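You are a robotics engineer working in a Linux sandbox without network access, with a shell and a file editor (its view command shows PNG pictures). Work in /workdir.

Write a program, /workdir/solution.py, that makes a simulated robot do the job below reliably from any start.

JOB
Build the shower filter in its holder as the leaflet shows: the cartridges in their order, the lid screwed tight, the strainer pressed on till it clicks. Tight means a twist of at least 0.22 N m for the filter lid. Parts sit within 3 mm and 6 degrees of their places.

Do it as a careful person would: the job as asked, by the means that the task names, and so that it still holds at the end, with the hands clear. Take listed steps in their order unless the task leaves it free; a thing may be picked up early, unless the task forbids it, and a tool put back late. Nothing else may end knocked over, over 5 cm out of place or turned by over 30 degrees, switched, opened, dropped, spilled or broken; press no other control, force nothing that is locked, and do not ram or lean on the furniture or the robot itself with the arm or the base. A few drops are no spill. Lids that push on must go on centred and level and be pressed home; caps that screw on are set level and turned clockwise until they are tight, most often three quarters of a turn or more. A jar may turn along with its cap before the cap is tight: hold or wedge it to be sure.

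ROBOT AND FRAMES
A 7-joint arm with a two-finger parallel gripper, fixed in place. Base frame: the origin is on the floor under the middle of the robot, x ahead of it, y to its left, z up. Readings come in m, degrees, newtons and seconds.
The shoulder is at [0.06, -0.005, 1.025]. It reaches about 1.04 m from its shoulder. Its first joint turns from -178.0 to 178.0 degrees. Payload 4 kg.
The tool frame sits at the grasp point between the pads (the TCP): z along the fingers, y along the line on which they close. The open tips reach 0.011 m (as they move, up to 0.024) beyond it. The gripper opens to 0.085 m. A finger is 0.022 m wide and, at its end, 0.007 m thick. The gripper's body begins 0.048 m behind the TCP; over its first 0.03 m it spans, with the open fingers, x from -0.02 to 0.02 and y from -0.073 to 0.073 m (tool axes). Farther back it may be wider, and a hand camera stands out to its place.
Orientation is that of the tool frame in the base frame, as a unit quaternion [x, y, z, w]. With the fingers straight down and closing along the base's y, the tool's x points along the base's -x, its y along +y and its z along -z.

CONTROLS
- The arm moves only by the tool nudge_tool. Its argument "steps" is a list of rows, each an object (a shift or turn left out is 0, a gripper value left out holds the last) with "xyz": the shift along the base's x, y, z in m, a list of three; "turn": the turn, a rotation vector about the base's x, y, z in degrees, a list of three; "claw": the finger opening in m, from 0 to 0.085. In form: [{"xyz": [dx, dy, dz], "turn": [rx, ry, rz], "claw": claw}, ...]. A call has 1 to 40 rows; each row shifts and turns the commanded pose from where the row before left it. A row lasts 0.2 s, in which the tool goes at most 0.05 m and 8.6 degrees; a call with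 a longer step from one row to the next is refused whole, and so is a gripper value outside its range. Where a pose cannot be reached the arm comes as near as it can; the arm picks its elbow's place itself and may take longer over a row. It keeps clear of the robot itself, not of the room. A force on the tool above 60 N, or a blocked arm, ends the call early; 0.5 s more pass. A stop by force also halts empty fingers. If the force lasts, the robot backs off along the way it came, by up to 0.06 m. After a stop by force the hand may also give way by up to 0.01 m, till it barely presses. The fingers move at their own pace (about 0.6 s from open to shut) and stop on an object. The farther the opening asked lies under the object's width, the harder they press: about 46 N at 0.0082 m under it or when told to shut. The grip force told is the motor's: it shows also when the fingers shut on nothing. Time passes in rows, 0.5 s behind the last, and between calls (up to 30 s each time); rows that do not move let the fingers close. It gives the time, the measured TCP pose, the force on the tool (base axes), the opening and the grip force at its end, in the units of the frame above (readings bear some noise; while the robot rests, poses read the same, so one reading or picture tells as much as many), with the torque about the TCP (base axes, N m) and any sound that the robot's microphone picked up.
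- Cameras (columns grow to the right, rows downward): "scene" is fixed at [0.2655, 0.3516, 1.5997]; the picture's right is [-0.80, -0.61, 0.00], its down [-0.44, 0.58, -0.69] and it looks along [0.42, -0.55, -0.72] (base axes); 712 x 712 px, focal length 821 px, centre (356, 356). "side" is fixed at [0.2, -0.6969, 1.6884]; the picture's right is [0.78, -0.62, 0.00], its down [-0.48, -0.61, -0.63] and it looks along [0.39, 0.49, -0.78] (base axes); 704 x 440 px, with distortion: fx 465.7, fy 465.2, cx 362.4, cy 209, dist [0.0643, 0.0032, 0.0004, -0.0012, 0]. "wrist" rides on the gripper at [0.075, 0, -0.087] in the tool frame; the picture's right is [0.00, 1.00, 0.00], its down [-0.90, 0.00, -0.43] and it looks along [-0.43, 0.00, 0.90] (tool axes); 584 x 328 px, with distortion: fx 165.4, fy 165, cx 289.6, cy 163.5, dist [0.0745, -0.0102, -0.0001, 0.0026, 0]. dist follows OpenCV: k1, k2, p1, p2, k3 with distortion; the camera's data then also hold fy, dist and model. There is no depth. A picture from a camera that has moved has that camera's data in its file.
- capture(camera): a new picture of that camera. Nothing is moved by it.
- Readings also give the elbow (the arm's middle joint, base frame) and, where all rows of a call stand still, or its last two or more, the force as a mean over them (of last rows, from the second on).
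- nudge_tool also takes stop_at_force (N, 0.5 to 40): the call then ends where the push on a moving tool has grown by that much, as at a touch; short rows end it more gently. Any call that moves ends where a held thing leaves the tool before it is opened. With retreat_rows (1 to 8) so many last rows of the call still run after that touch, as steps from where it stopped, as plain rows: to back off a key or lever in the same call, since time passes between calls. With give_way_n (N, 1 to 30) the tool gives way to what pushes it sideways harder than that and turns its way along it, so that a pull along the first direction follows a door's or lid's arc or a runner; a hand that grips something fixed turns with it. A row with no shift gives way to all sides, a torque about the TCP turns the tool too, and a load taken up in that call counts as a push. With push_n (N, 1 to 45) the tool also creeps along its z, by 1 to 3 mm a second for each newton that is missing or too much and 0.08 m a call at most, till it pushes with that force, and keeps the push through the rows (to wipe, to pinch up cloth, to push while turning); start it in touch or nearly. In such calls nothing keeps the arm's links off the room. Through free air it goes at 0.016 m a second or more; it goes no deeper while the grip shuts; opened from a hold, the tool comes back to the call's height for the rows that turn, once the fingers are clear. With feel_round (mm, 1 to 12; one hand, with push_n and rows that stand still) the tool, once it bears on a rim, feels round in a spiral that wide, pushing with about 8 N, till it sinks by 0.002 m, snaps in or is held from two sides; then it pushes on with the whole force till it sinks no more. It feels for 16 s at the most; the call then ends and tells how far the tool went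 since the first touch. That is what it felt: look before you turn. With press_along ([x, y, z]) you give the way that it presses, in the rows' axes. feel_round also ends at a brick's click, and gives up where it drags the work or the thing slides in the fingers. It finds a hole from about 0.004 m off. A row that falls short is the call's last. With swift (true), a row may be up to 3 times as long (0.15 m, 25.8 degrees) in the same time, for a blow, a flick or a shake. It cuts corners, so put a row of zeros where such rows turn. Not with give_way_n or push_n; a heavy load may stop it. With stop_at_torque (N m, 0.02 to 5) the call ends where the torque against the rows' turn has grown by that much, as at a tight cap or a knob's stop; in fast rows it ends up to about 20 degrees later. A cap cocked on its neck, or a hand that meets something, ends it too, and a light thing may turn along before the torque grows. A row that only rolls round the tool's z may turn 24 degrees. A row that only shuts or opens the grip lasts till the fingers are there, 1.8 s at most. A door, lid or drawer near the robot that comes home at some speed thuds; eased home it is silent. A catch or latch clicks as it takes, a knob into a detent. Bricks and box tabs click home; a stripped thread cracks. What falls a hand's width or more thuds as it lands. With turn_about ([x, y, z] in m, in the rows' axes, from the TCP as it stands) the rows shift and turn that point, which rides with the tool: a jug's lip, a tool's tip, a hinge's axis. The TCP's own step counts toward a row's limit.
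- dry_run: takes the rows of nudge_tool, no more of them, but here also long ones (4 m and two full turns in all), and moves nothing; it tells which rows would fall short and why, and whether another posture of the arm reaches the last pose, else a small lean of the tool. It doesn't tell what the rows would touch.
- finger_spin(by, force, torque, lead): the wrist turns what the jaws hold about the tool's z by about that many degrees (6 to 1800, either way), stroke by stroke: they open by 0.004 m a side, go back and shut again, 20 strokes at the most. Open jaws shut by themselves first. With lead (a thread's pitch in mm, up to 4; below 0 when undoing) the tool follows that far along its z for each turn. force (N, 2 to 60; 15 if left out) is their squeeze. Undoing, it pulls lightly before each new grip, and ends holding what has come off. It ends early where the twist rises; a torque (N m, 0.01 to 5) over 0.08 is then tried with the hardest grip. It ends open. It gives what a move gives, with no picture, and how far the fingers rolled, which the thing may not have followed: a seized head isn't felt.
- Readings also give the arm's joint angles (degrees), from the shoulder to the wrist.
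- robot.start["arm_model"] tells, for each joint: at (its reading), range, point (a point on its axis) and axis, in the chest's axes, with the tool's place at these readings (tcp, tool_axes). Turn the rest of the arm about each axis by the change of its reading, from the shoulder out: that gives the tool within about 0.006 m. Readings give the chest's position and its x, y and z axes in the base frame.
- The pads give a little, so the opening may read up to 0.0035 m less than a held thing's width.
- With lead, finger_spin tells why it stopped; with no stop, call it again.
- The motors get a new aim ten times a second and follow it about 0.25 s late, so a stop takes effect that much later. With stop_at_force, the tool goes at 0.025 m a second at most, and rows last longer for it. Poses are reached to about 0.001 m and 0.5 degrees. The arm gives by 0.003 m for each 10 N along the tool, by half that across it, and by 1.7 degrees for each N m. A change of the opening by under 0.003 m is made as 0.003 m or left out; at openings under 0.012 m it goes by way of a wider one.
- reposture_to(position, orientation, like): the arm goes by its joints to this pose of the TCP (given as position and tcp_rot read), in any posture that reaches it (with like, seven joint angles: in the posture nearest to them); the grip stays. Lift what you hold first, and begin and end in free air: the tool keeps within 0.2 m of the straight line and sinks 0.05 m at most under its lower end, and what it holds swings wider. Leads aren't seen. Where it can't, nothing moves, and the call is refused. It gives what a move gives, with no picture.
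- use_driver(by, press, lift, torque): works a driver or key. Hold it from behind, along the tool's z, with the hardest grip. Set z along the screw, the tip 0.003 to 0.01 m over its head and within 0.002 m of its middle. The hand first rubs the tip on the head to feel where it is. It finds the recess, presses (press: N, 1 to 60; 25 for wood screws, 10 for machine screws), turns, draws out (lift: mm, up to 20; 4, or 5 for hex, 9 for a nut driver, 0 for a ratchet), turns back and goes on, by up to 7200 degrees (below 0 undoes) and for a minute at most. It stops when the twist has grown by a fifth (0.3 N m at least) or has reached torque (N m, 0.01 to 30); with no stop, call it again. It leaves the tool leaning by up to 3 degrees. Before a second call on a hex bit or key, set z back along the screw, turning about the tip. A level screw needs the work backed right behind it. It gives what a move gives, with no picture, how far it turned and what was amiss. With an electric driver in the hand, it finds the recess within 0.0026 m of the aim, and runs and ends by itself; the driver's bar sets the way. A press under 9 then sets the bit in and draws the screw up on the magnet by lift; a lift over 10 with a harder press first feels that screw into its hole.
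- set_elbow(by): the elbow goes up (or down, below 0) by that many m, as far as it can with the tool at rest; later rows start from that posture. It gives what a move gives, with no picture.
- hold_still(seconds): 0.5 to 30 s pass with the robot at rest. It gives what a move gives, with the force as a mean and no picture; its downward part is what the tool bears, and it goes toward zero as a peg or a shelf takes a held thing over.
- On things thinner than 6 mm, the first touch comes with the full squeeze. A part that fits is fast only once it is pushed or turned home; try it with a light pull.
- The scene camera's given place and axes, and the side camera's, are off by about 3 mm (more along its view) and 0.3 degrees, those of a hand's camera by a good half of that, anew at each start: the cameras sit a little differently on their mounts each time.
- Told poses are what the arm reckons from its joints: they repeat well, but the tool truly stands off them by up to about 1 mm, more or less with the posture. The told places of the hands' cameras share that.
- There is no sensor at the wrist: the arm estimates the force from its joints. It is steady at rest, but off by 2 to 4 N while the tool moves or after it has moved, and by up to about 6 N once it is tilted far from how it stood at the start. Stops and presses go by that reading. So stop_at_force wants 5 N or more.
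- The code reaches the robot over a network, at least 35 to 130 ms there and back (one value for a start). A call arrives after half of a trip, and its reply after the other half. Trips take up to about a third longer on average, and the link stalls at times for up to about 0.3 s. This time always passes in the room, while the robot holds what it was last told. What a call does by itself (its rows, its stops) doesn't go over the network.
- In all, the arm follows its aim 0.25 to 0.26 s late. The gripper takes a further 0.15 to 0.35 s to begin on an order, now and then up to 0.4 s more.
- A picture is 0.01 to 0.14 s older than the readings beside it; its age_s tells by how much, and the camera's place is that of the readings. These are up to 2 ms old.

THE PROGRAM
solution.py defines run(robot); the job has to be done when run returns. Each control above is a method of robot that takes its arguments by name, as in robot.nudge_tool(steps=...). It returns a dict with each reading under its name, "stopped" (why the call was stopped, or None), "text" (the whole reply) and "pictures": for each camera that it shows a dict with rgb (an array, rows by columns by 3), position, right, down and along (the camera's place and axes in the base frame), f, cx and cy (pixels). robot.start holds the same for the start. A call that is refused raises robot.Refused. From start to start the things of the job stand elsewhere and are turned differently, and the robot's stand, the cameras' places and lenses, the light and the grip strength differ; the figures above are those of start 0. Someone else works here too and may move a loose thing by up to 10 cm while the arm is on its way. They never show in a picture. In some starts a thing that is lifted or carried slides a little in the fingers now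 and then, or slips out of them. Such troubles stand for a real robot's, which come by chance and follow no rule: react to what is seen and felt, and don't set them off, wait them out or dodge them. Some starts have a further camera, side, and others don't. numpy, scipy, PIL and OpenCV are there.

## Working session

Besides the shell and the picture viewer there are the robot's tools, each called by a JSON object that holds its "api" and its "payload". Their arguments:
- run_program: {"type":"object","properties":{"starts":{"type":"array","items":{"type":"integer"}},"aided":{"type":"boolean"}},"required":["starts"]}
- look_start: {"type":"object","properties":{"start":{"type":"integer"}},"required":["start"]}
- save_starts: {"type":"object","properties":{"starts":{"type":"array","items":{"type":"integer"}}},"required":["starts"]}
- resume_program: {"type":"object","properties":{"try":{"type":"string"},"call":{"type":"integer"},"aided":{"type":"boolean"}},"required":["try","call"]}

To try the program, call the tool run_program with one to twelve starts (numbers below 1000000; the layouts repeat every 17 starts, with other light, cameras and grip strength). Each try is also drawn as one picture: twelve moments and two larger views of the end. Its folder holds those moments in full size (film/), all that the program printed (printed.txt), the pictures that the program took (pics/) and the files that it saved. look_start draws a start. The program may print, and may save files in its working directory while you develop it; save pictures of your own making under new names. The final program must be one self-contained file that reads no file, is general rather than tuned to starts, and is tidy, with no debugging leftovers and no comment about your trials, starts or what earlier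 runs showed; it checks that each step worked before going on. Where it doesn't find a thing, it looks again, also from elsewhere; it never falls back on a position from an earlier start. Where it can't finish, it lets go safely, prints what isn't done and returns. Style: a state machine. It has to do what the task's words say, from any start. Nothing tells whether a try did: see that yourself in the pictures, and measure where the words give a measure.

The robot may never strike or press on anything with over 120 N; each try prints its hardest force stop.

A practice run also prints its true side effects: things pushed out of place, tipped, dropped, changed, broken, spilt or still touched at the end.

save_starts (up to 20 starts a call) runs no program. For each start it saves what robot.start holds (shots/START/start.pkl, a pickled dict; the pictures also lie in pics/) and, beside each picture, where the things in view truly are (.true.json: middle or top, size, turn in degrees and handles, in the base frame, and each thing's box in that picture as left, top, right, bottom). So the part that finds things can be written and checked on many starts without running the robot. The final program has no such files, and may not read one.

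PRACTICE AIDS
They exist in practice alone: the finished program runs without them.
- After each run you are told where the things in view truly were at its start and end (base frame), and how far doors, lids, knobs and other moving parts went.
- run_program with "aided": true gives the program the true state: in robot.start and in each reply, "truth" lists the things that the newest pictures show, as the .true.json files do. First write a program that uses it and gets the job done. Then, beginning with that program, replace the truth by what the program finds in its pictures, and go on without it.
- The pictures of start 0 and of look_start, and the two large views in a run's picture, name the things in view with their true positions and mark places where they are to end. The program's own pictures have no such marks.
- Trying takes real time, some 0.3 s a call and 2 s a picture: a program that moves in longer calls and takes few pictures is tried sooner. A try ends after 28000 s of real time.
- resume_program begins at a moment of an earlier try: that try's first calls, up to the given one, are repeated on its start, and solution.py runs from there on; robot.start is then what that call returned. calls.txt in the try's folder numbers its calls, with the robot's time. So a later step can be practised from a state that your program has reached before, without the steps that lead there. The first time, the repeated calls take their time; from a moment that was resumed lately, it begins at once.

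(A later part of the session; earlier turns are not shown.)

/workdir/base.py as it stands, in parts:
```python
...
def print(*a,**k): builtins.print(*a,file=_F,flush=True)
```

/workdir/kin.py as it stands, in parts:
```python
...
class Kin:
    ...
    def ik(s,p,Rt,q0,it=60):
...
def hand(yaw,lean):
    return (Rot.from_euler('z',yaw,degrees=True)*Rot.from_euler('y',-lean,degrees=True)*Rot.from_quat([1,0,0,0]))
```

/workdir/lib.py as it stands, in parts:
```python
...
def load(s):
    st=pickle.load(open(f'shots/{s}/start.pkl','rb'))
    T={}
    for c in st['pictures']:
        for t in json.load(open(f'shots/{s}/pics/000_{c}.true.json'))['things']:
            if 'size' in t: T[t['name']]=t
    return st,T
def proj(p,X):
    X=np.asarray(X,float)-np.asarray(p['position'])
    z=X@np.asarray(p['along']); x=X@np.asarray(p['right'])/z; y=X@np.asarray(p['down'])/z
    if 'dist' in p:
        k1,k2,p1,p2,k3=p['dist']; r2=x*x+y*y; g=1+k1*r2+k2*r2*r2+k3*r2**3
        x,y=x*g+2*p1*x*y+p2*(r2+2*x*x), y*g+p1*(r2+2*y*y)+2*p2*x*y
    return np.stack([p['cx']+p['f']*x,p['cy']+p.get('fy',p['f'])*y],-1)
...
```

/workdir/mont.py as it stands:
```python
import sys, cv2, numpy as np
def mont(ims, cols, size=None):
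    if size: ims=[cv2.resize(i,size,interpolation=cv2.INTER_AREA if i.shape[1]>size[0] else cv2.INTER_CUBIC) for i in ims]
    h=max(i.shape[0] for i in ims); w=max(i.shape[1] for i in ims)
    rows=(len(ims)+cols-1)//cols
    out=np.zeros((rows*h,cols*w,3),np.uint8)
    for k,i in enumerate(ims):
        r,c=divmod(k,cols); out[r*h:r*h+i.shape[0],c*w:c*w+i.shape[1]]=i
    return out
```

View /workdir/v/a.png

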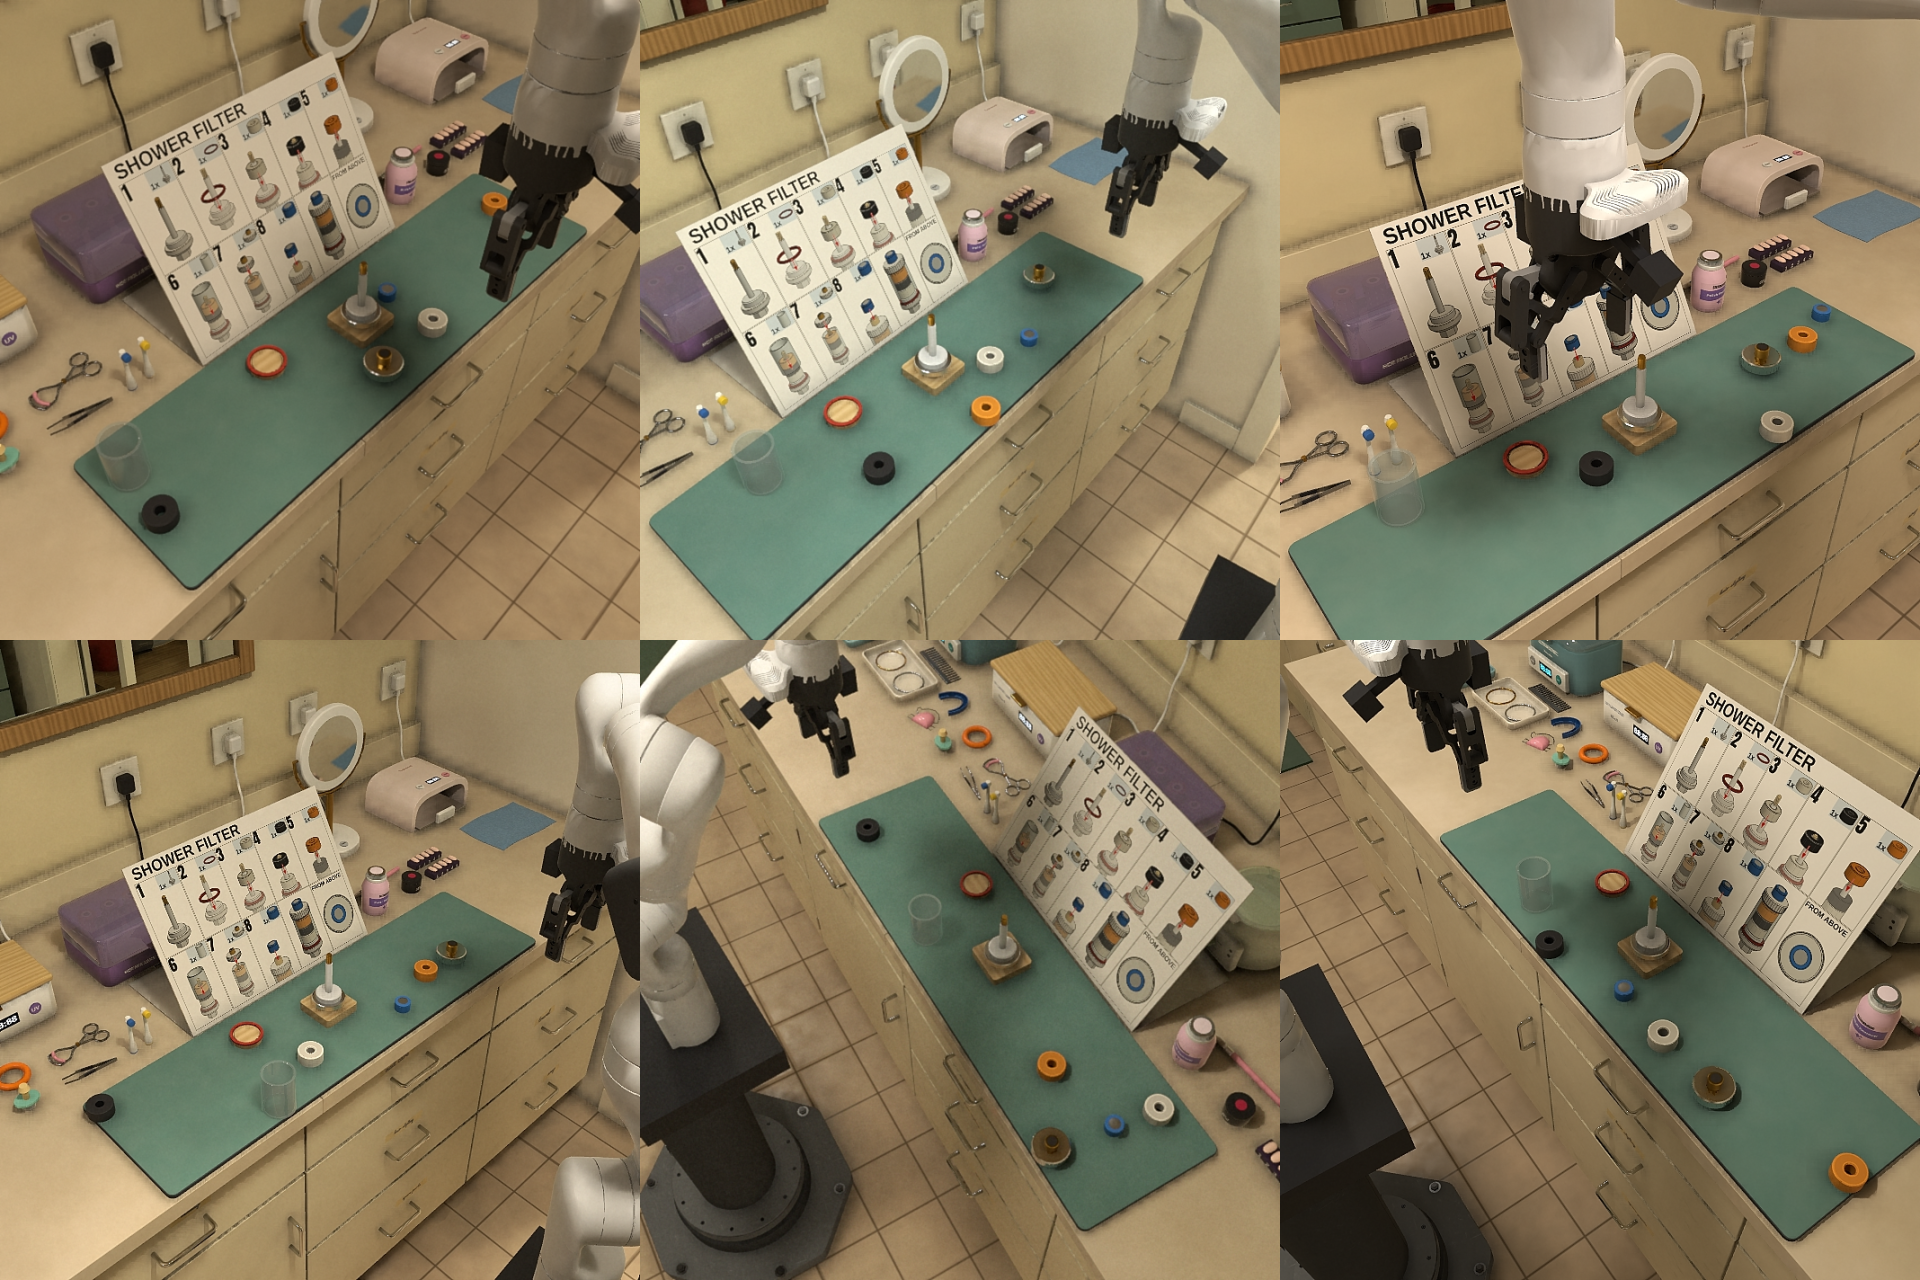

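View /workdir/v/b.png

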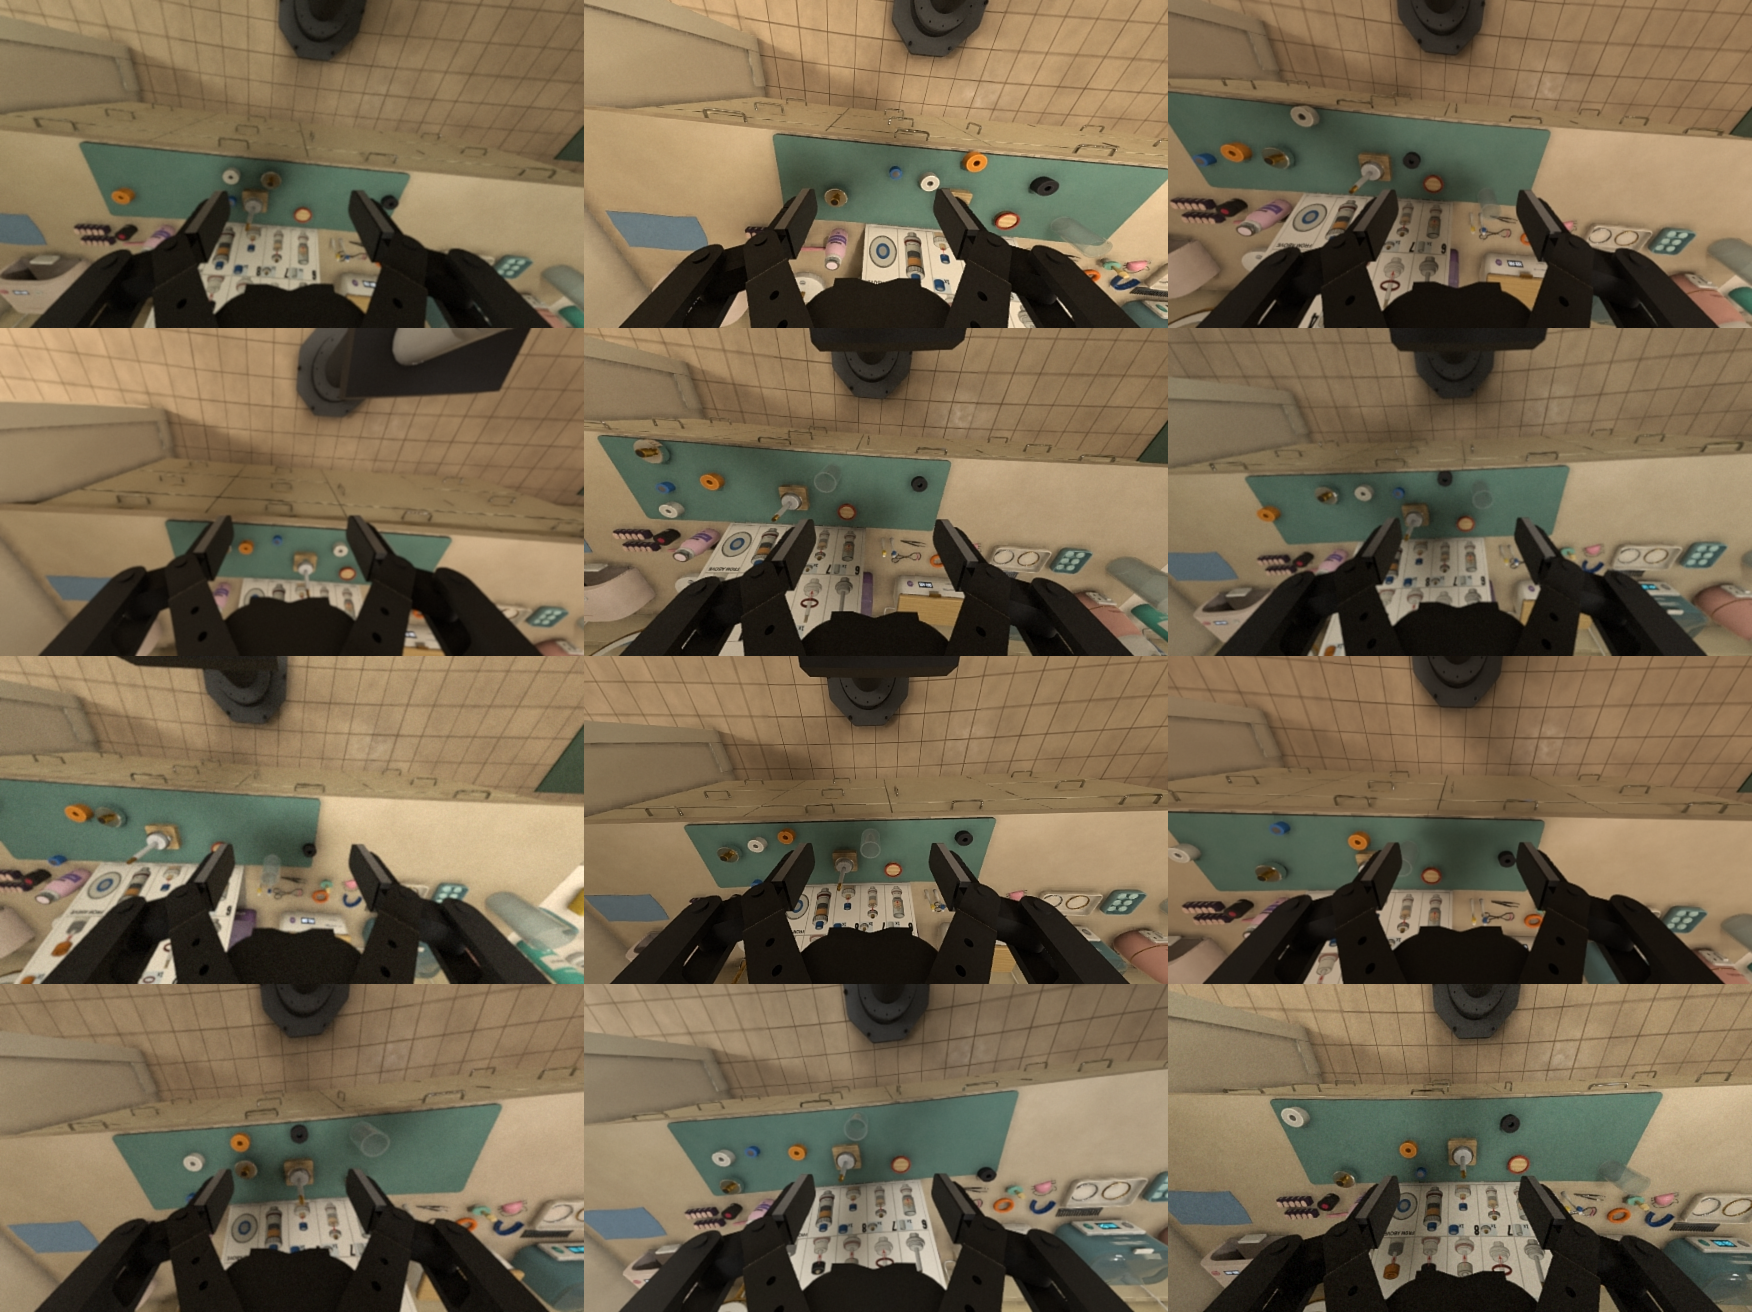

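```bash
cd /workdir && python -c "
from lib import *
L=pickle.load(open('runs/015_start7/log.pkl','rb'))
print(len(L))
ims=[]
for i,(t,p) in enumerate(L[:-1]):
    im=p['rgb'][40:280,172:412,::-1].copy(); im=np.clip(im*1.3,0,255).astype(np.uint8); cv2.putText(im,str(i),(2,12),0,.45,(255,255,255)); ims.append(im)
cv2.imwrite('v/a.png',mont(ims,8))
"; cut -c1-170 runs/015_start7/out.txt
```

```text
63
posture [ 19.9  10.1   2.8 116.   25.5  22.1 -38.3]
[22.3, 10.0, 5.6, 116.2, 23.6, 21.7, -36.3] 9.8
1 red s off w 0.0024 0.0 F [-0.1, -0.5, -0.1] z 0.8873 [0.674 0.104 0.818] 17 -90.0  
2 red s at w 0.0184 0.1 F [-1.7, -2.1, 0.2] z 0.8454 [0.674 0.104 0.818] 17 -90.0  
3 red s grip w 0.0044 44.3 F [-1.6, -2.0, 0.0] z 0.8453 [0.673 0.103 0.825] 2 -87.0  
4 red s up w 0.0044 43.9 F [-1.1, -1.2, -0.3] z 0.8659 [0.673 0.104 0.845] 2 -87.0  
6 red s over w 0.0044 44.1 F [-0.3, -0.2, 0.0] z 0.9704 [ 0.643 -0.055  0.95 ] 2 -128.0  
7 red s near w 0.0044 44.6 F [-0.9, -0.6, -0.9] z 0.8819 [ 0.643 -0.055  0.861] 2 -128.0  
8 red s down w 0.0044 44.6 F [-0.9, 0.3, 1.6] z 0.8742 [ 0.644 -0.054  0.853] 2 -128.0 stopped in row 4: the force on the tool  
9 red s open w 0.0136 0.1 F [0.0, -4.5, 0.4] z 0.8749 [ 0.643 -0.055  0.846] 10 -128.0  
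10 red s away w 0.0139 0.1 F [-1.7, -0.3, -1.2] z 0.964 [ 0.643 -0.055  0.846] 9 -128.0  
13 white lifted w 0.0408 18.2 F [1.3, -0.7, -1.1] z 0.9887 [ 0.578 -0.304  0.97 ] 0 47.0  
16 white down 0.8771 w 0.0405 17.3 F [1.2, -0.4, 1.4] z 0.8777 [ 0.643 -0.055  0.86 ] 0 71.0 stopped in row 23: the force on the tool 
17 white free w 0.0527 0.1 F [0.3, 0.2, -1.5] z 1.0205 [ 0.643 -0.055  0.859] 0 71.0  
20 black lifted w 0.0415 23.3 F [0.8, -0.3, -1.6] z 0.9887 [0.558 0.291 0.971] 0 -29.0  
23 black down 0.8971 w 0.0415 23.5 F [1.9, 1.0, 4.4] z 0.8971 [ 0.643 -0.055  0.879] 0 -64.0  
24 black free w 0.0527 0.1 F [0.6, -0.4, 0.6] z 1.0179 [ 0.643 -0.055  0.879] 0 -64.0  
27 orang lifted w 0.0411 19.3 F [0.4, 0.1, -0.5] z 0.9885 [ 0.55  -0.215  0.971] 0 163.0  
30 orang down 0.9171 w 0.0411 18.3 F [0.3, 0.9, 1.4] z 0.9176 [ 0.643 -0.056  0.9  ] 0 -179.0 stopped in row 15: the force on the tool 
31 orang free w 0.053 0.1 F [1.1, 0.8, -0.4] z 1.0204 [ 0.643 -0.056  0.899] 0 -179.0  
34 clear lifted w 0.0537 18.3 F [0.3, 0.2, -2.3] z 1.0307 [0.556 0.024 0.996] 0 -164.0  
37 clear down 0.9134 w 0.0537 18.2 F [1.3, 0.6, 0.0] z 0.9167 [ 0.643 -0.056  0.883] 0 -172.0 stopped in row 25: the force on the tool 
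38 clear free w 0.0649 0.0 F [1.3, -1.1, -1.2] z 1.0205 [ 0.643 -0.055  0.883] 0 -172.0  
41 filte lifted w 0.0547 17.9 F [-0.1, -2.3, -1.7] z 0.9874 [ 0.609 -0.388  0.978] 0 -16.0  
44 filte down 0.9449 w 0.0547 18.9 F [-1.0, -0.3, 1.6] z 0.9449 [ 0.643 -0.056  0.935] 0 15.0 stopped in row 9: the force on the tool  
45 filte free w 0.068 0.2 F [-0.1, -0.5, -0.1] z 1.02 [ 0.643 -0.056  0.935] 0 15.0  
47 filte at w 0.0711 0.0 F [-1.1, -1.3, 1.3] z 0.9457 [ 0.643 -0.056  0.935] 0 15.0  
48 filte spin w 0.0687 0.0 F [-0.2, -1.3, -0.4] z 0.9439 [ 0.643 -0.055  0.934] 0 15.0  {'fingers rolled': 360.0, 'strokes': 3}
191.8 None [0.12, -0.21, 0.08] [23.3, 56.3, 73.1, 64.9, 127.3, -90.8, -148.5]
49 filte spin w 0.0687 0.0 F [-0.1, -0.9, 1.2] z 0.9433 [ 0.643 -0.055  0.932] 0 15.0  {'fingers rolled': 360.0, 'strokes': 3}
223.9 None [0.22, -0.11, -0.05] [23.3, 57.1, 74.6, 64.6, 126.0, -91.9, -148.0]
50 filte spin w 0.0683 0.1 F [-0.7, -0.5, 1.2] z 0.9413 [ 0.643 -0.055  0.929] 0 6.0  {'fingers rolled': 730.0, 'strokes': 5}
284.0 None [0.08, -0.12, 0.05] [24.0, 58.6, 77.3, 64.4, 124.3, -93.1, -157.9]
51 filte free w 0.0683 0.0 F [0.4, 1.2, -1.4] z 1.0016 [ 0.643 -0.055  0.929] 0 6.0  
54 blue  lifted w 0.0275 39.0 F [0.9, -0.5, -0.9] z 0.9895 [ 0.735 -0.351  0.97 ] 0 70.0  
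57 blue  down 0.9588 w 0.0275 38.2 F [1.4, -0.1, 1.7] z 0.9616 [ 0.642 -0.055  0.942] 0 92.0 stopped in row 7: the force on the tool  
58 blue  push 15 w 0.0275 38.6 F [-1.2, 1.8, 14.2] z 0.9612 [ 0.643 -0.056  0.942] 1 92.0  
59 blue  push 30 w 0.0275 47.1 F [-4.7, 0.8, 30.1] z 0.9579 [ 0.643 -0.056  0.941] 0 95.0  {'heard': 'snap'}
60 blue  push 45 w 0.0275 46.6 F [-8.1, 3.3, 45.2] z 0.9579 [ 0.644 -0.056  0.941] 1 95.0  
61 blue  free w 0.0405 0.1 F [0.3, -1.1, -1.2] z 0.9932 [ 0.643 -0.055  0.941] 0 95.0  
```

View /workdir/v/a.png

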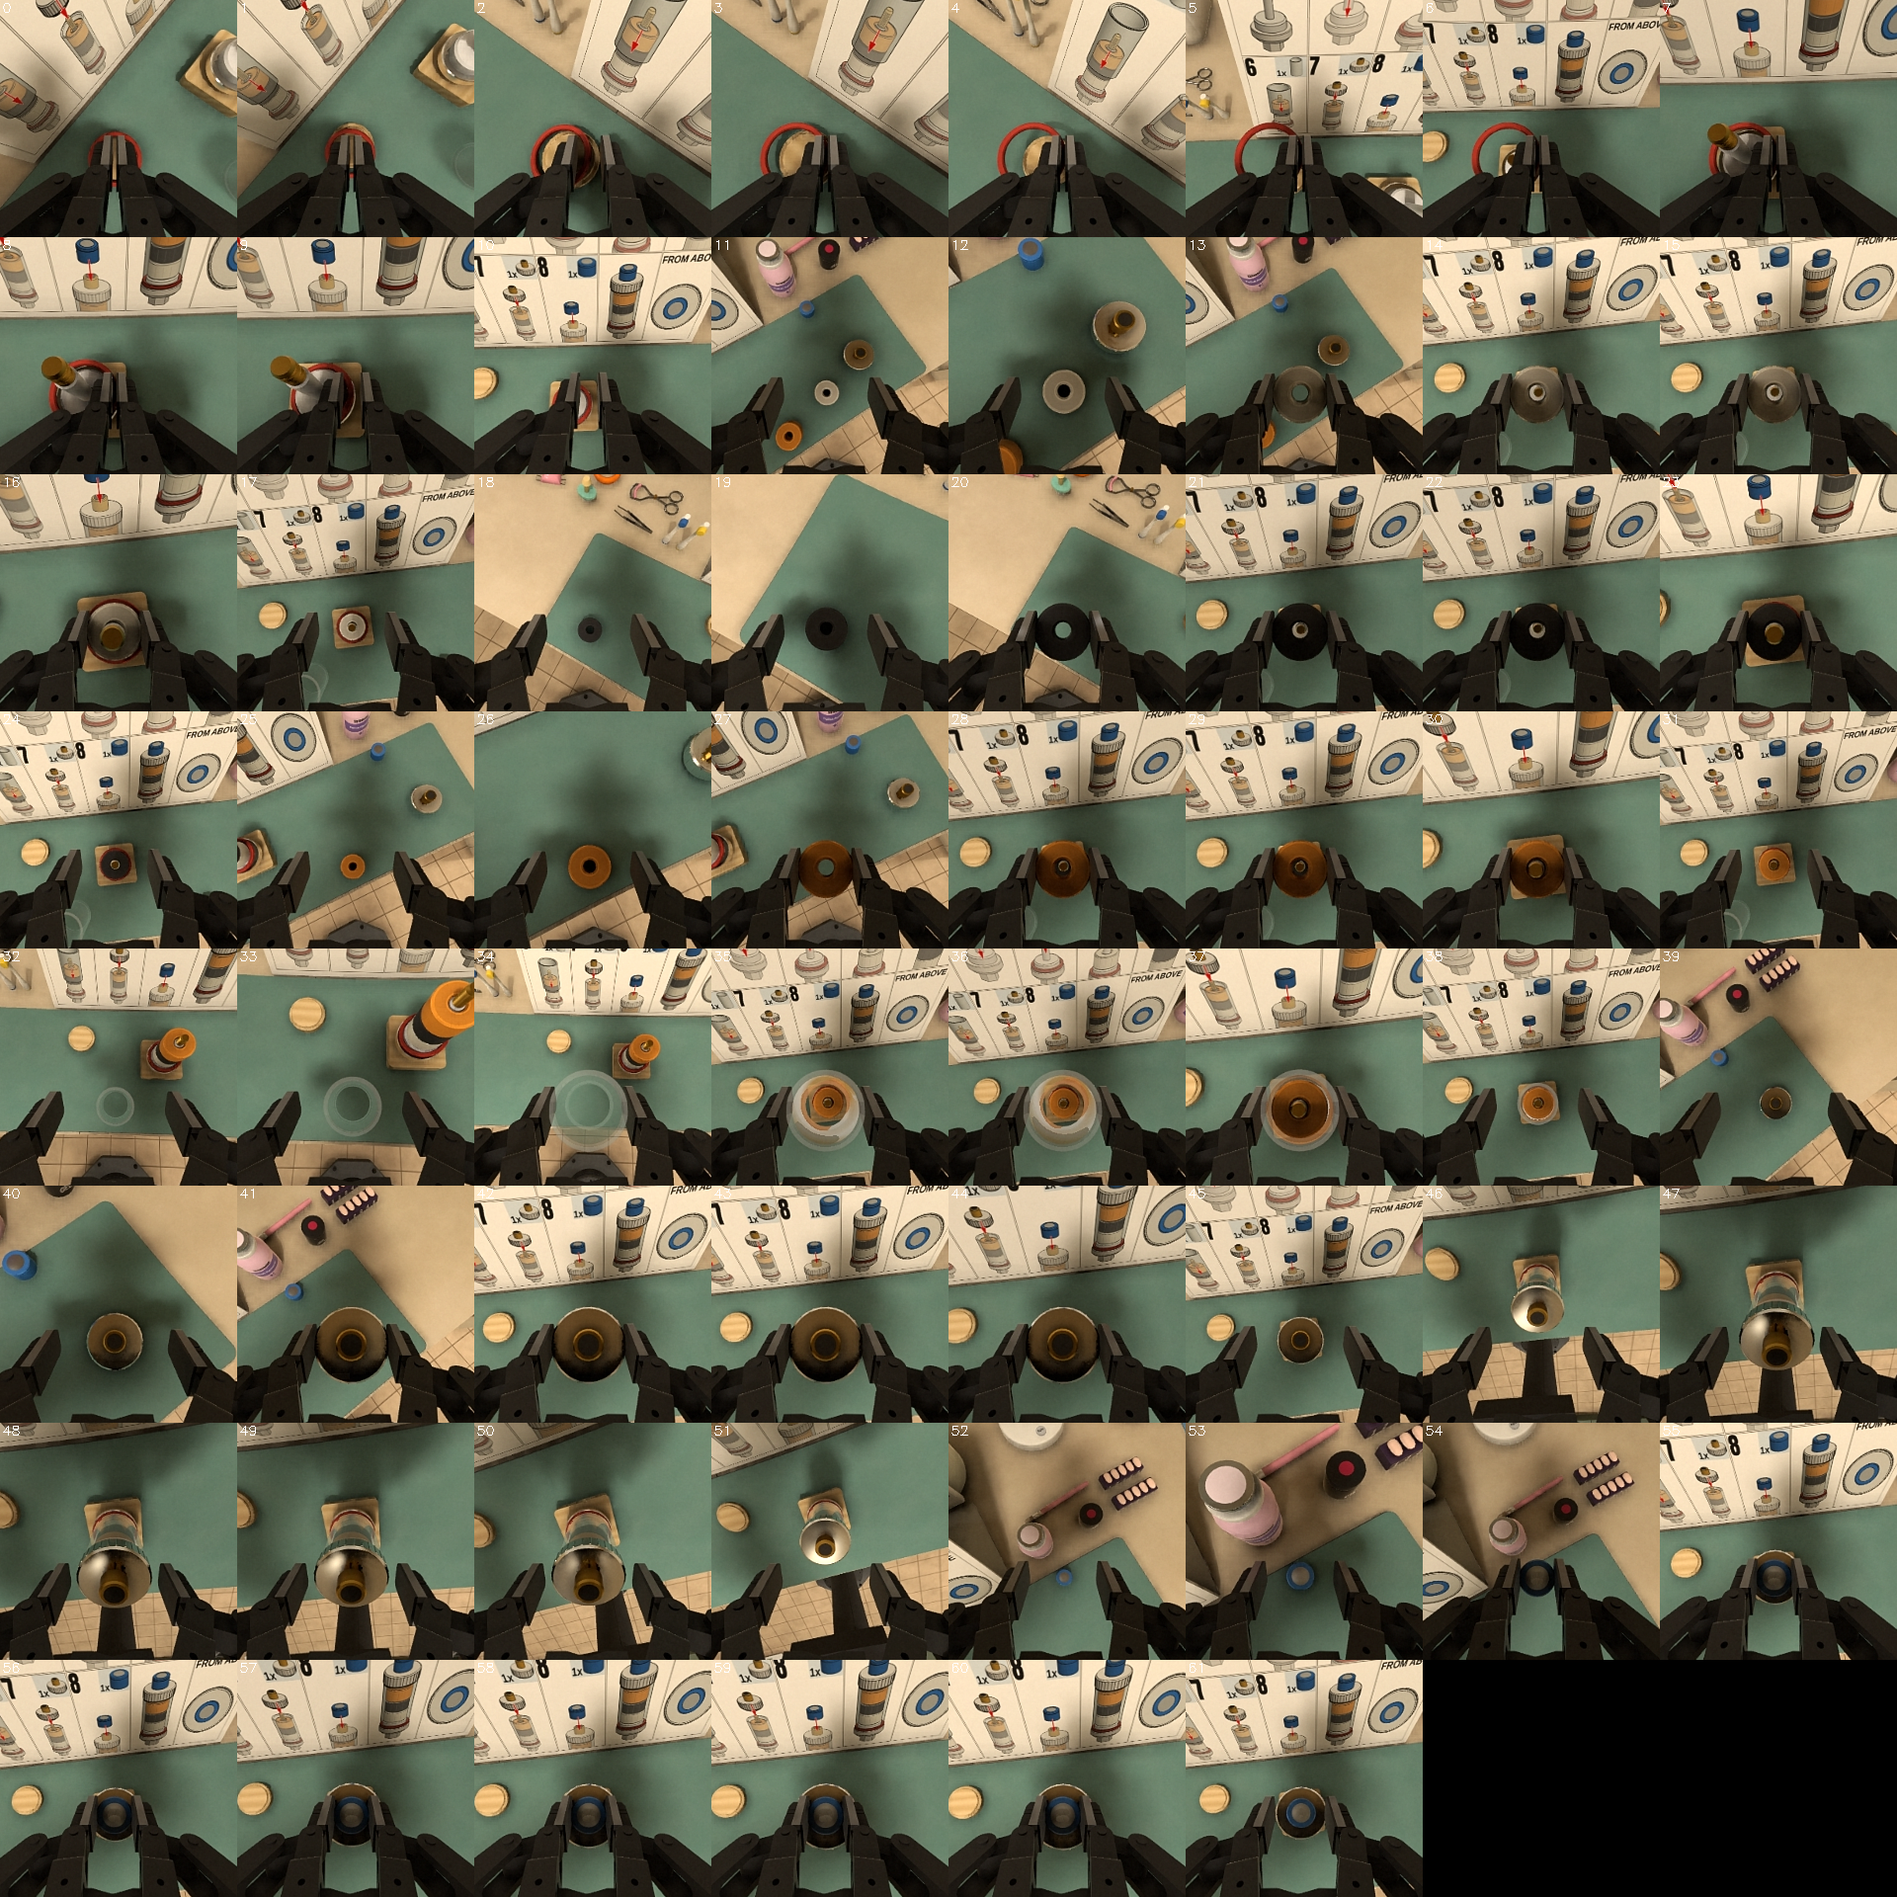

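```bash
cd /workdir && cat > c1.py <<'E'
from lib import *
np.set_printoptions(precision=2,suppress=True,linewidth=150)
def feat(rgb):
    x=np.log(cv2.GaussianBlur(rgb.astype(np.float32),(0,0),.8)+4)
    return np.dstack([x[...,0]-x[...,1],x[...,2]-x[...,1],x.mean(2)])
def ring(p,F,c,r,z):
    a=np.linspace(0,6.28,40); X=np.c_[c[0]+r*np.cos(a),c[1]+r*np.sin(a),a*0+z]; uv=proj(p,X).astype(np.float32)
    return np.median(cv2.remap(F,uv[None,:,0],uv[None,:,1],1)[0],0)
S={}
ims=[]
for s in range(17):
    st,T=load(s); p=st['pictures']['scene']; F=feat(p['rgb'])
    g=(F[...,0]<-.15)&(F[...,1]<.05)&(F[...,2]>3.6); m=np.median(F[g],0); S.setdefault('mat',[]).append(m)
    D=F-m
    for n,r,z in [('white filter cartridge',.014,.828),('black filter cartridge',.014,.828),('orange filter cartridge',.014,.828),('blue strainer',.011,.825),('red seal',.025,.822),('filter lid',.02,.828)]:
        if n in T: S.setdefault(n,[]).append(ring(p,D,T[n]['centre'],r,z))
    S.setdefault('wood',[]).append(ring(p,D,T['red seal']['centre'],.01,.819))
    if s<6: ims.append(np.clip(np.dstack([128+D[...,1]*300,128+D[...,2]*100,128+D[...,0]*400]),0,255).astype(np.uint8))
for n in S: a=np.array(S[n]); print(n,a.mean(0),a.min(0),a.max(0))
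cv2.imwrite('v/a.png',mont(ims,3,(640,640)))
E
python c1.py
```

```text
mat [-0.23 -0.15  4.59] [-0.34 -0.2   4.41] [-0.19 -0.06  4.82]
white filter cartridge [0.28 0.   0.44] [ 0.2  -0.04  0.03] [0.31 0.02 0.63]
black filter cartridge [ 0.26  0.06 -0.81] [ 0.08 -0.01 -1.19] [ 0.31  0.09 -0.62]
orange filter cartridge [ 0.68 -0.83 -0.14] [ 0.12 -0.93 -0.7 ] [ 0.76 -0.08  0.02]
blue strainer [-0.1   0.31 -0.18] [-0.29  0.01 -0.52] [0.03 0.49 0.02]
red seal [ 0.65 -0.16 -0.31] [ 0.31 -0.29 -0.95] [ 1.17 -0.02  0.08]
filter lid [ 0.34 -0.15 -0.29] [ 0.02 -0.34 -0.55] [ 0.47 -0.01  0.04]
wood [ 0.43 -0.25  0.32] [ 0.41 -0.32 -0.04] [ 0.47 -0.19  0.47]
```

View /workdir/v/a.png

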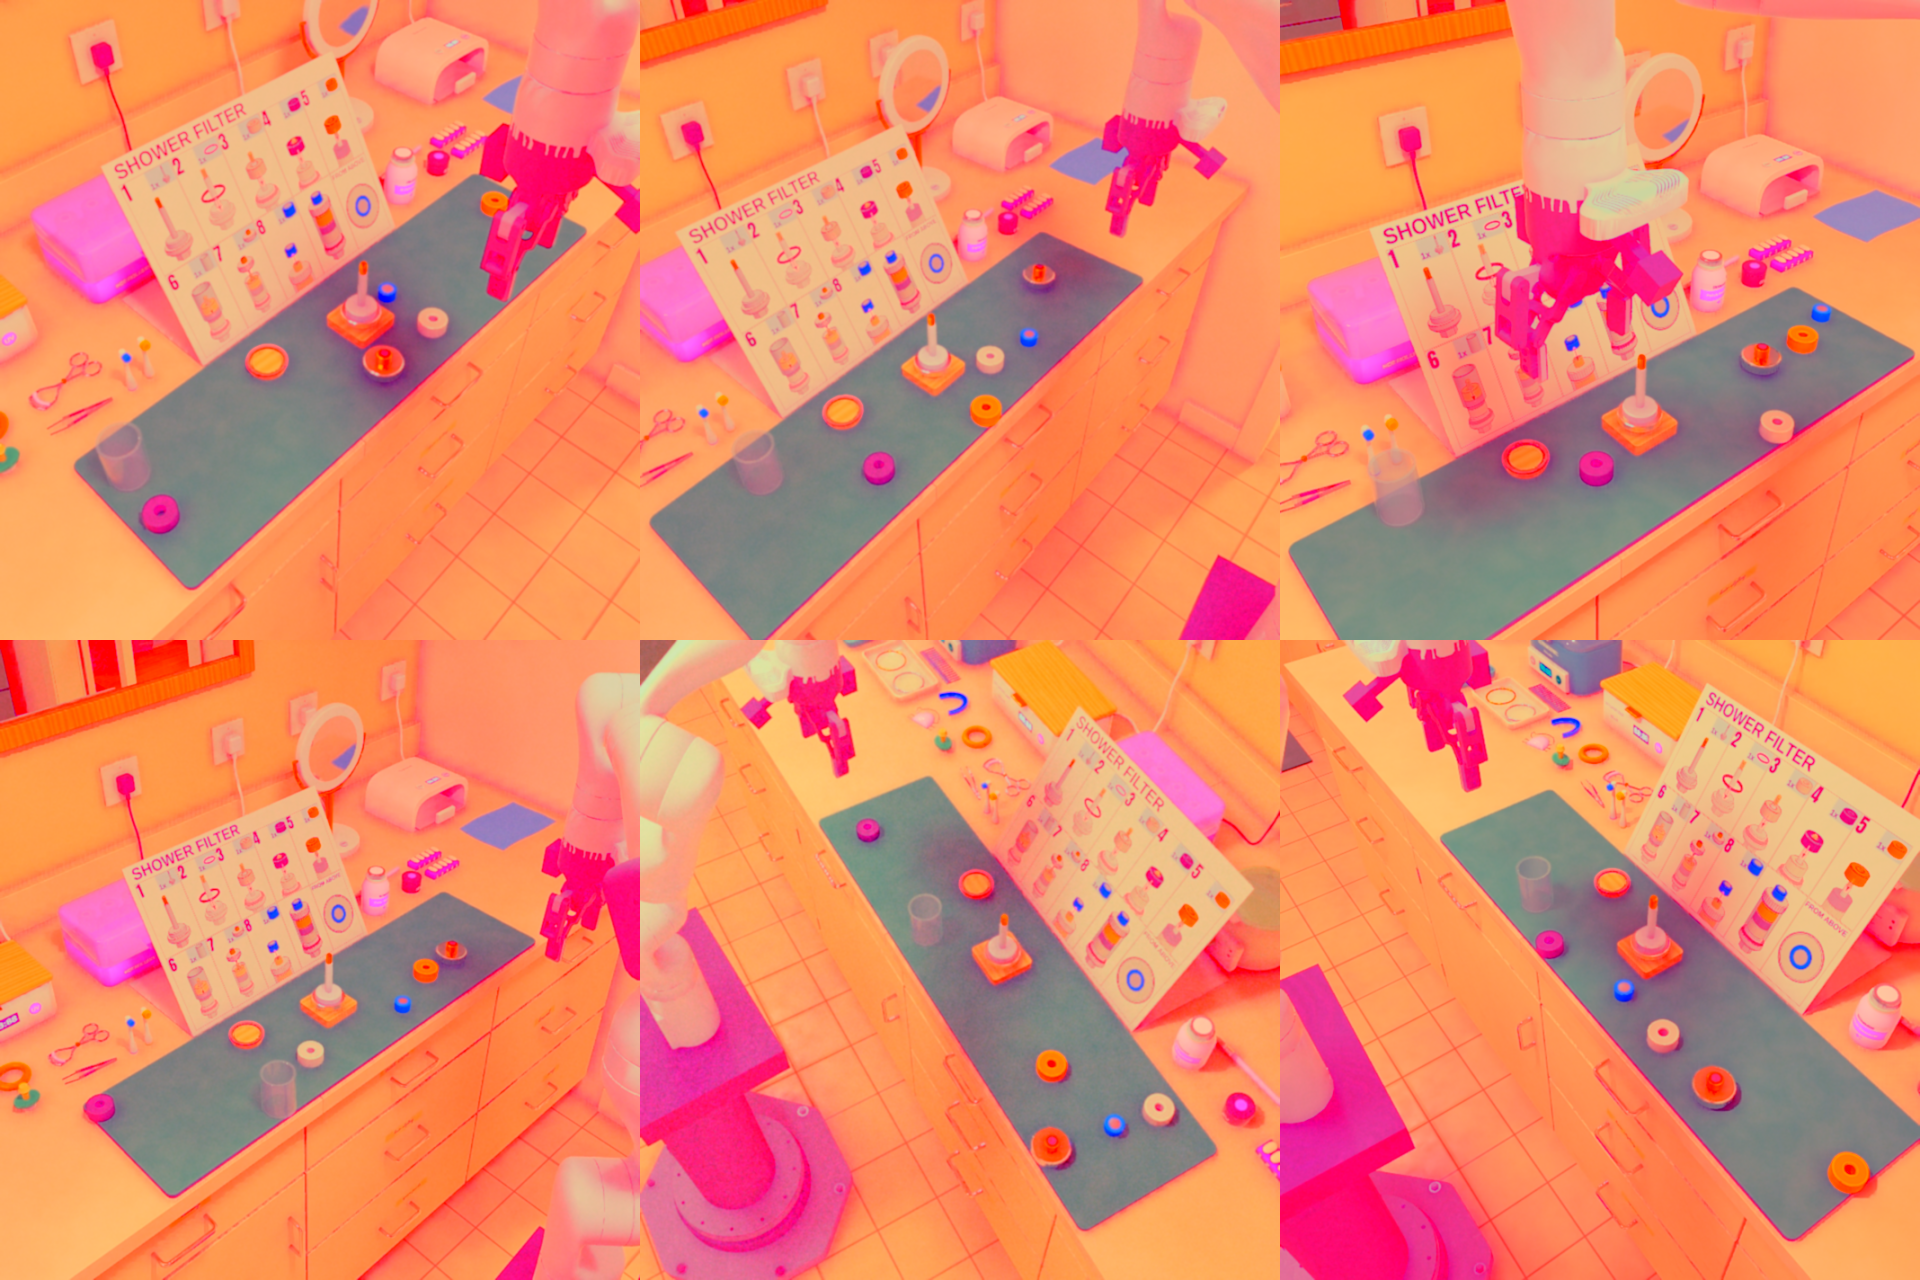

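```bash
cd /workdir && cat > c2.py <<'E'
from lib import *
from kin import *
st,T=load(0); k=Kin(st); print(k.rng.tolist())
for z in (.84,1.02):
  print('z',z,' cols rel yaw 0 20 40 60 90 120 150: j4/j5/j6')
  for r in (.35,.4,.45,.5,.55,.6,.7,.75,.8,.85):
    row=[]
    for y in (0,20,40,60,90,120,150):
        q=k.ik(np.array([.06+r,0,z]),hand(y,35).as_matrix(),[0,30,0,80,-40 if y else 0,60,y])
        row.append('     --     ' if q is None else '%3d/%4d/%3d'%tuple(q[3:6]))
    print(r,' '.join(row))
for s in range(17):
    st,T=load(s)
    if 'filter work board' not in T: continue
    b=T['filter work board']; y=np.radians(b['yaw']); M=np.array([[np.cos(y),np.sin(y)],[-np.sin(y),np.cos(y)]])
    print(s,b['centre'][:2],b['yaw'],' '.join('%s(%d,%d)r%d'%(n.replace('filter ','')[:3],*(M@(np.array(t['centre'][:2])-b['centre'][:2])*100),100*np.hypot(t['centre'][0]-.06,t['centre'][1])) for n,t in T.items() if 'board' not in n))
E
python c2.py; grep -rl dry runs/*/calls.txt; cat runs/015_start7/calls.txt | head -5; ls runs/015_start7
```

```text
[[-175.0, 175.0], [-126.0, 126.0], [-175.0, 175.0], [2.0, 145.0], [-175.0, 175.0], [-117.0, 117.0], [-175.0, 175.0]]
z 0.84  cols rel yaw 0 20 40 60 90 120 150: j4/j5/j6
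0.35      --           --      143/ -96/ 30 132/ -64/ 38 116/ -39/ 53 102/ -24/ 67  92/ -12/ 76
0.4      --      143/-135/ 26 135/ -91/ 28 124/ -62/ 38 107/ -38/ 56  91/ -24/ 72  80/ -12/ 83
0.45 138/   0/-20 134/-130/ 20 126/ -84/ 27 116/ -58/ 40  98/ -37/ 60  80/ -24/ 77  67/ -12/ 90
0.5 129/   0/-14 126/-123/ 14 118/ -75/ 26 107/ -54/ 42  87/ -36/ 64  68/ -24/ 83  51/ -13/ 98
0.55 120/   0/ -8 116/-108/  8 109/ -66/ 27  97/ -50/ 44  76/ -35/ 68  52/ -24/ 91  28/ -14/111
0.6 110/   0/ -2 107/ -70/  8  99/ -58/ 29  87/ -47/ 47  62/ -34/ 74  31/ -26/101      --     
0.7  89/   0/  9  86/ -42/ 19  76/ -45/ 37  61/ -40/ 57  19/ -34/ 93      --           --     
0.75  77/   0/ 16  74/ -34/ 25  63/ -39/ 42  44/ -37/ 64      --           --           --     
0.8  63/   0/ 24  59/ -28/ 32  46/ -35/ 50  12/ -34/ 78      --           --           --     
0.85  46/   0/ 33  41/ -24/ 41  18/ -30/ 63      --           --           --           --     
z 1.02  cols rel yaw 0 20 40 60 90 120 150: j4/j5/j6
0.35 134/   0/ 24 132/ -37/ 35 125/ -42/ 51 117/ -39/ 64 103/ -31/ 79  89/ -22/ 93  79/ -11/102
0.4 128/   0/ 22 126/ -37/ 32 119/ -43/ 48 110/ -40/ 62  94/ -32/ 80  79/ -22/ 96  67/ -12/107
0.45 121/   0/ 21 119/ -36/ 31 112/ -42/ 47 103/ -39/ 62  85/ -32/ 82  67/ -23/100  53/ -13/113
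0.5 114/   0/ 22 112/ -34/ 31 105/ -41/ 47  94/ -39/ 63  75/ -32/ 85  53/ -25/105      --     
0.55 106/   0/ 24 103/ -31/ 32  96/ -39/ 48  85/ -38/ 64  63/ -33/ 89  34/ -27/114      --     
0.6  97/   0/ 27  94/ -28/ 34  86/ -37/ 50  74/ -37/ 67  47/ -33/ 94      --           --     
0.7  77/   0/ 35  73/ -23/ 42  63/ -32/ 57  46/ -34/ 76      --           --           --     
0.75  64/   0/ 40  60/ -21/ 47  48/ -30/ 63  21/ -33/ 87      --           --           --     
0.8  49/   0/ 48  44/ -19/ 55  25/ -28/ 73      --           --           --           --     
0.85  25/   0/ 60  14/ -17/ 69      --           --           --           --           --     
0 [0.653, -0.273] -96.0 red(-14,5)r67 whi(6,-6)r61 bla(-39,-2)r62 ora(36,2)r86 cle(-38,5)r69 lid(-4,-6)r57 blu(7,2)r70 foo(0,1)r66
1 [0.616, -0.124] -96.0 red(-15,5)r62 whi(7,-3)r54 bla(-18,-5)r52 ora(-1,-10)r46 cle(-29,5)r65 lid(29,2)r69 blu(15,-5)r55 foo(0,1)r58 pol(28,17)r82
2 [0.56, -0.126] -95.0 red(-14,5)r56 whi(13,-10)r46 bla(-9,-1)r49 ora(30,0)r64 cle(-30,8)r63 lid(22,0)r59 blu(38,2)r71 foo(0,1)r53 spa(-29,16)r70
4 [0.51, -0.214] -94.0 red(-15,5)r51 whi(33,7)r74 bla(-35,-5)r44 ora(20,-2)r58 cle(-10,-6)r40 lid(31,-9)r61 blu(32,0)r69 foo(0,1)r51
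5 [0.565, -0.108] -88.0 red(-15,5)r55 whi(13,-6)r50 bla(-9,-9)r40 ora(41,0)r72 cle(-19,-6)r44 lid(23,-6)r56 blu(3,-6)r46 foo(0,1)r53
7 [0.628, -0.056] -89.0 red(-15,5)r62 whi(24,-5)r60 bla(-34,-6)r57 ora(15,-7)r53 cle(-8,-6)r49 lid(33,-2)r67 blu(29,10)r76 foo(0,1)r58
8 [0.668, -0.221] -92.0 red(-14,5)r67 whi(41,-1)r86 bla(-34,-1)r62 ora(2,-5)r59 cle(-9,-3)r59 lid(25,3)r79 blu(18,-8)r65 foo(0,1)r66
9 [0.611, -0.048] -85.0 red(-14,5)r60 whi(25,-3)r61 bla(0,-9)r46 ora(13,-8)r51 cle(-15,-7)r46 lid(13,0)r58 blu(30,7)r73 foo(0,1)r56 lea(0,21)r76
10 [0.574, -0.146] -85.0 red(-14,5)r55 whi(33,-1)r71 bla(-39,10)r64 ora(13,-1)r58 cle(-4,-8)r43 lid(34,7)r78 blu(25,-2)r64 foo(0,1)r54 lea(0,21)r74
11 [0.558, -0.079] -89.0 red(-14,5)r55 whi(37,-8)r62 bla(-11,-6)r43 ora(13,0)r54 cle(-38,7)r64 lid(32,8)r71 blu(11,7)r61 foo(0,1)r51 lea(0,21)r72
12 [0.552, -0.1] -91.0 red(-14,5)r55 whi(39,-5)r65 bla(-11,-4)r44 ora(24,-7)r53 cle(-32,9)r63 lid(8,7)r59 blu(28,0)r62 foo(0,1)r51 lea(0,21)r71 spa(-29,16)r69
13 [0.576, 0.016] -83.0 red(-15,5)r57 whi(7,7)r59 bla(-30,-9)r48 ora(18,7)r63 cle(-34,8)r66 lid(-4,-6)r44 blu(35,-10)r57 foo(0,1)r53
14 [0.53, -0.149] -93.0 red(-15,5)r53 whi(-12,-8)r39 bla(-7,7)r55 ora(28,6)r67 cle(-38,2)r56 lid(10,-2)r50 blu(13,4)r58 foo(0,1)r50
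15 [0.539, -0.085] -84.0 red(-15,5)r52 whi(19,0)r56 bla(-12,-9)r37 ora(18,-8)r50 cle(-37,3)r55 lid(30,-5)r60 blu(5,-4)r46 foo(0,1)r50
16 [0.683, -0.148] -90.0 red(-15,5)r67 whi(-3,-5)r57 bla(-32,0)r64 ora(33,5)r83 cle(-39,0)r66 lid(9,-2)r64 blu(29,-7)r70 foo(0,1)r65
1 9.8 s reposture_to
2 12.0 s nudge_tool
3 12.0 s capture
4 12.9 s nudge_tool
5 13.9 s nudge_tool
calls.txt
film
film.png
log.pkl
out.txt
pics
printed.txt
solution.py
```

```bash
cd /workdir && cat >> lib.py <<'E'
def plan(p,c,z,half=.04,n=380,gain=1.6):
    g=np.linspace(half,-half,n); X,Y=np.meshgrid(c[0]+g,c[1]+g,indexing='ij')
    uv=proj(p,np.dstack([X,Y,X*0+z])).astype(np.float32)
    im=cv2.remap(p['rgb'][...,::-1].copy(),uv[...,0],uv[...,1],cv2.INTER_CUBIC)
    im=(255*np.clip(im/255*gain,0,1)**.7).astype(np.uint8)
    for r in np.arange(0,half,.005):
        cv2.circle(im,(int(round((n-1)/2+r/half*(n-1)/2)),n//2),1,(0,255,255),-1)
    return im
E
python -c "
from lib import *
L=pickle.load(open('runs/015_start7/log.pkl','rb'))
ims=[]
for i in (12,13,15,17,19,20,22,24,33,34,36,38,40,41,45,53,54,56,61,31):
    t,p=L[i]; T=p['truth'][t]; im=plan(p,T['centre'],T['foot_top_z'][1]); cv2.putText(im,str(i),(2,12),0,.45,(255,255,255)); ims.append(im)
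cv2.imwrite('v/a.png',mont(ims,5))
print({k:v for k,v in p.items() if k not in ('rgb','truth')})
"
```

```text
{'position': array([ 0.6492, -0.0577,  1.1356]), 'right': array([-0.0934, -0.9956,  0.0046]), 'down': array([-0.9822,  0.0914, -0.1645]), 'along': array([ 0.1633, -0.0199, -0.9863]), 'f': 165.4, 'cx': 289.6, 'cy': 163.5, 'fy': 165.0, 'dist': array([ 0.0745, -0.0102, -0.0001,  0.0026,  0.    ]), 'model': 'radial', 'age_s': 0.038, 'tcp': [0.6379, -0.0563, 1.0204], 'q': [0.953, -0.044, 0.3, 0.015], 'w': 0.053}
```

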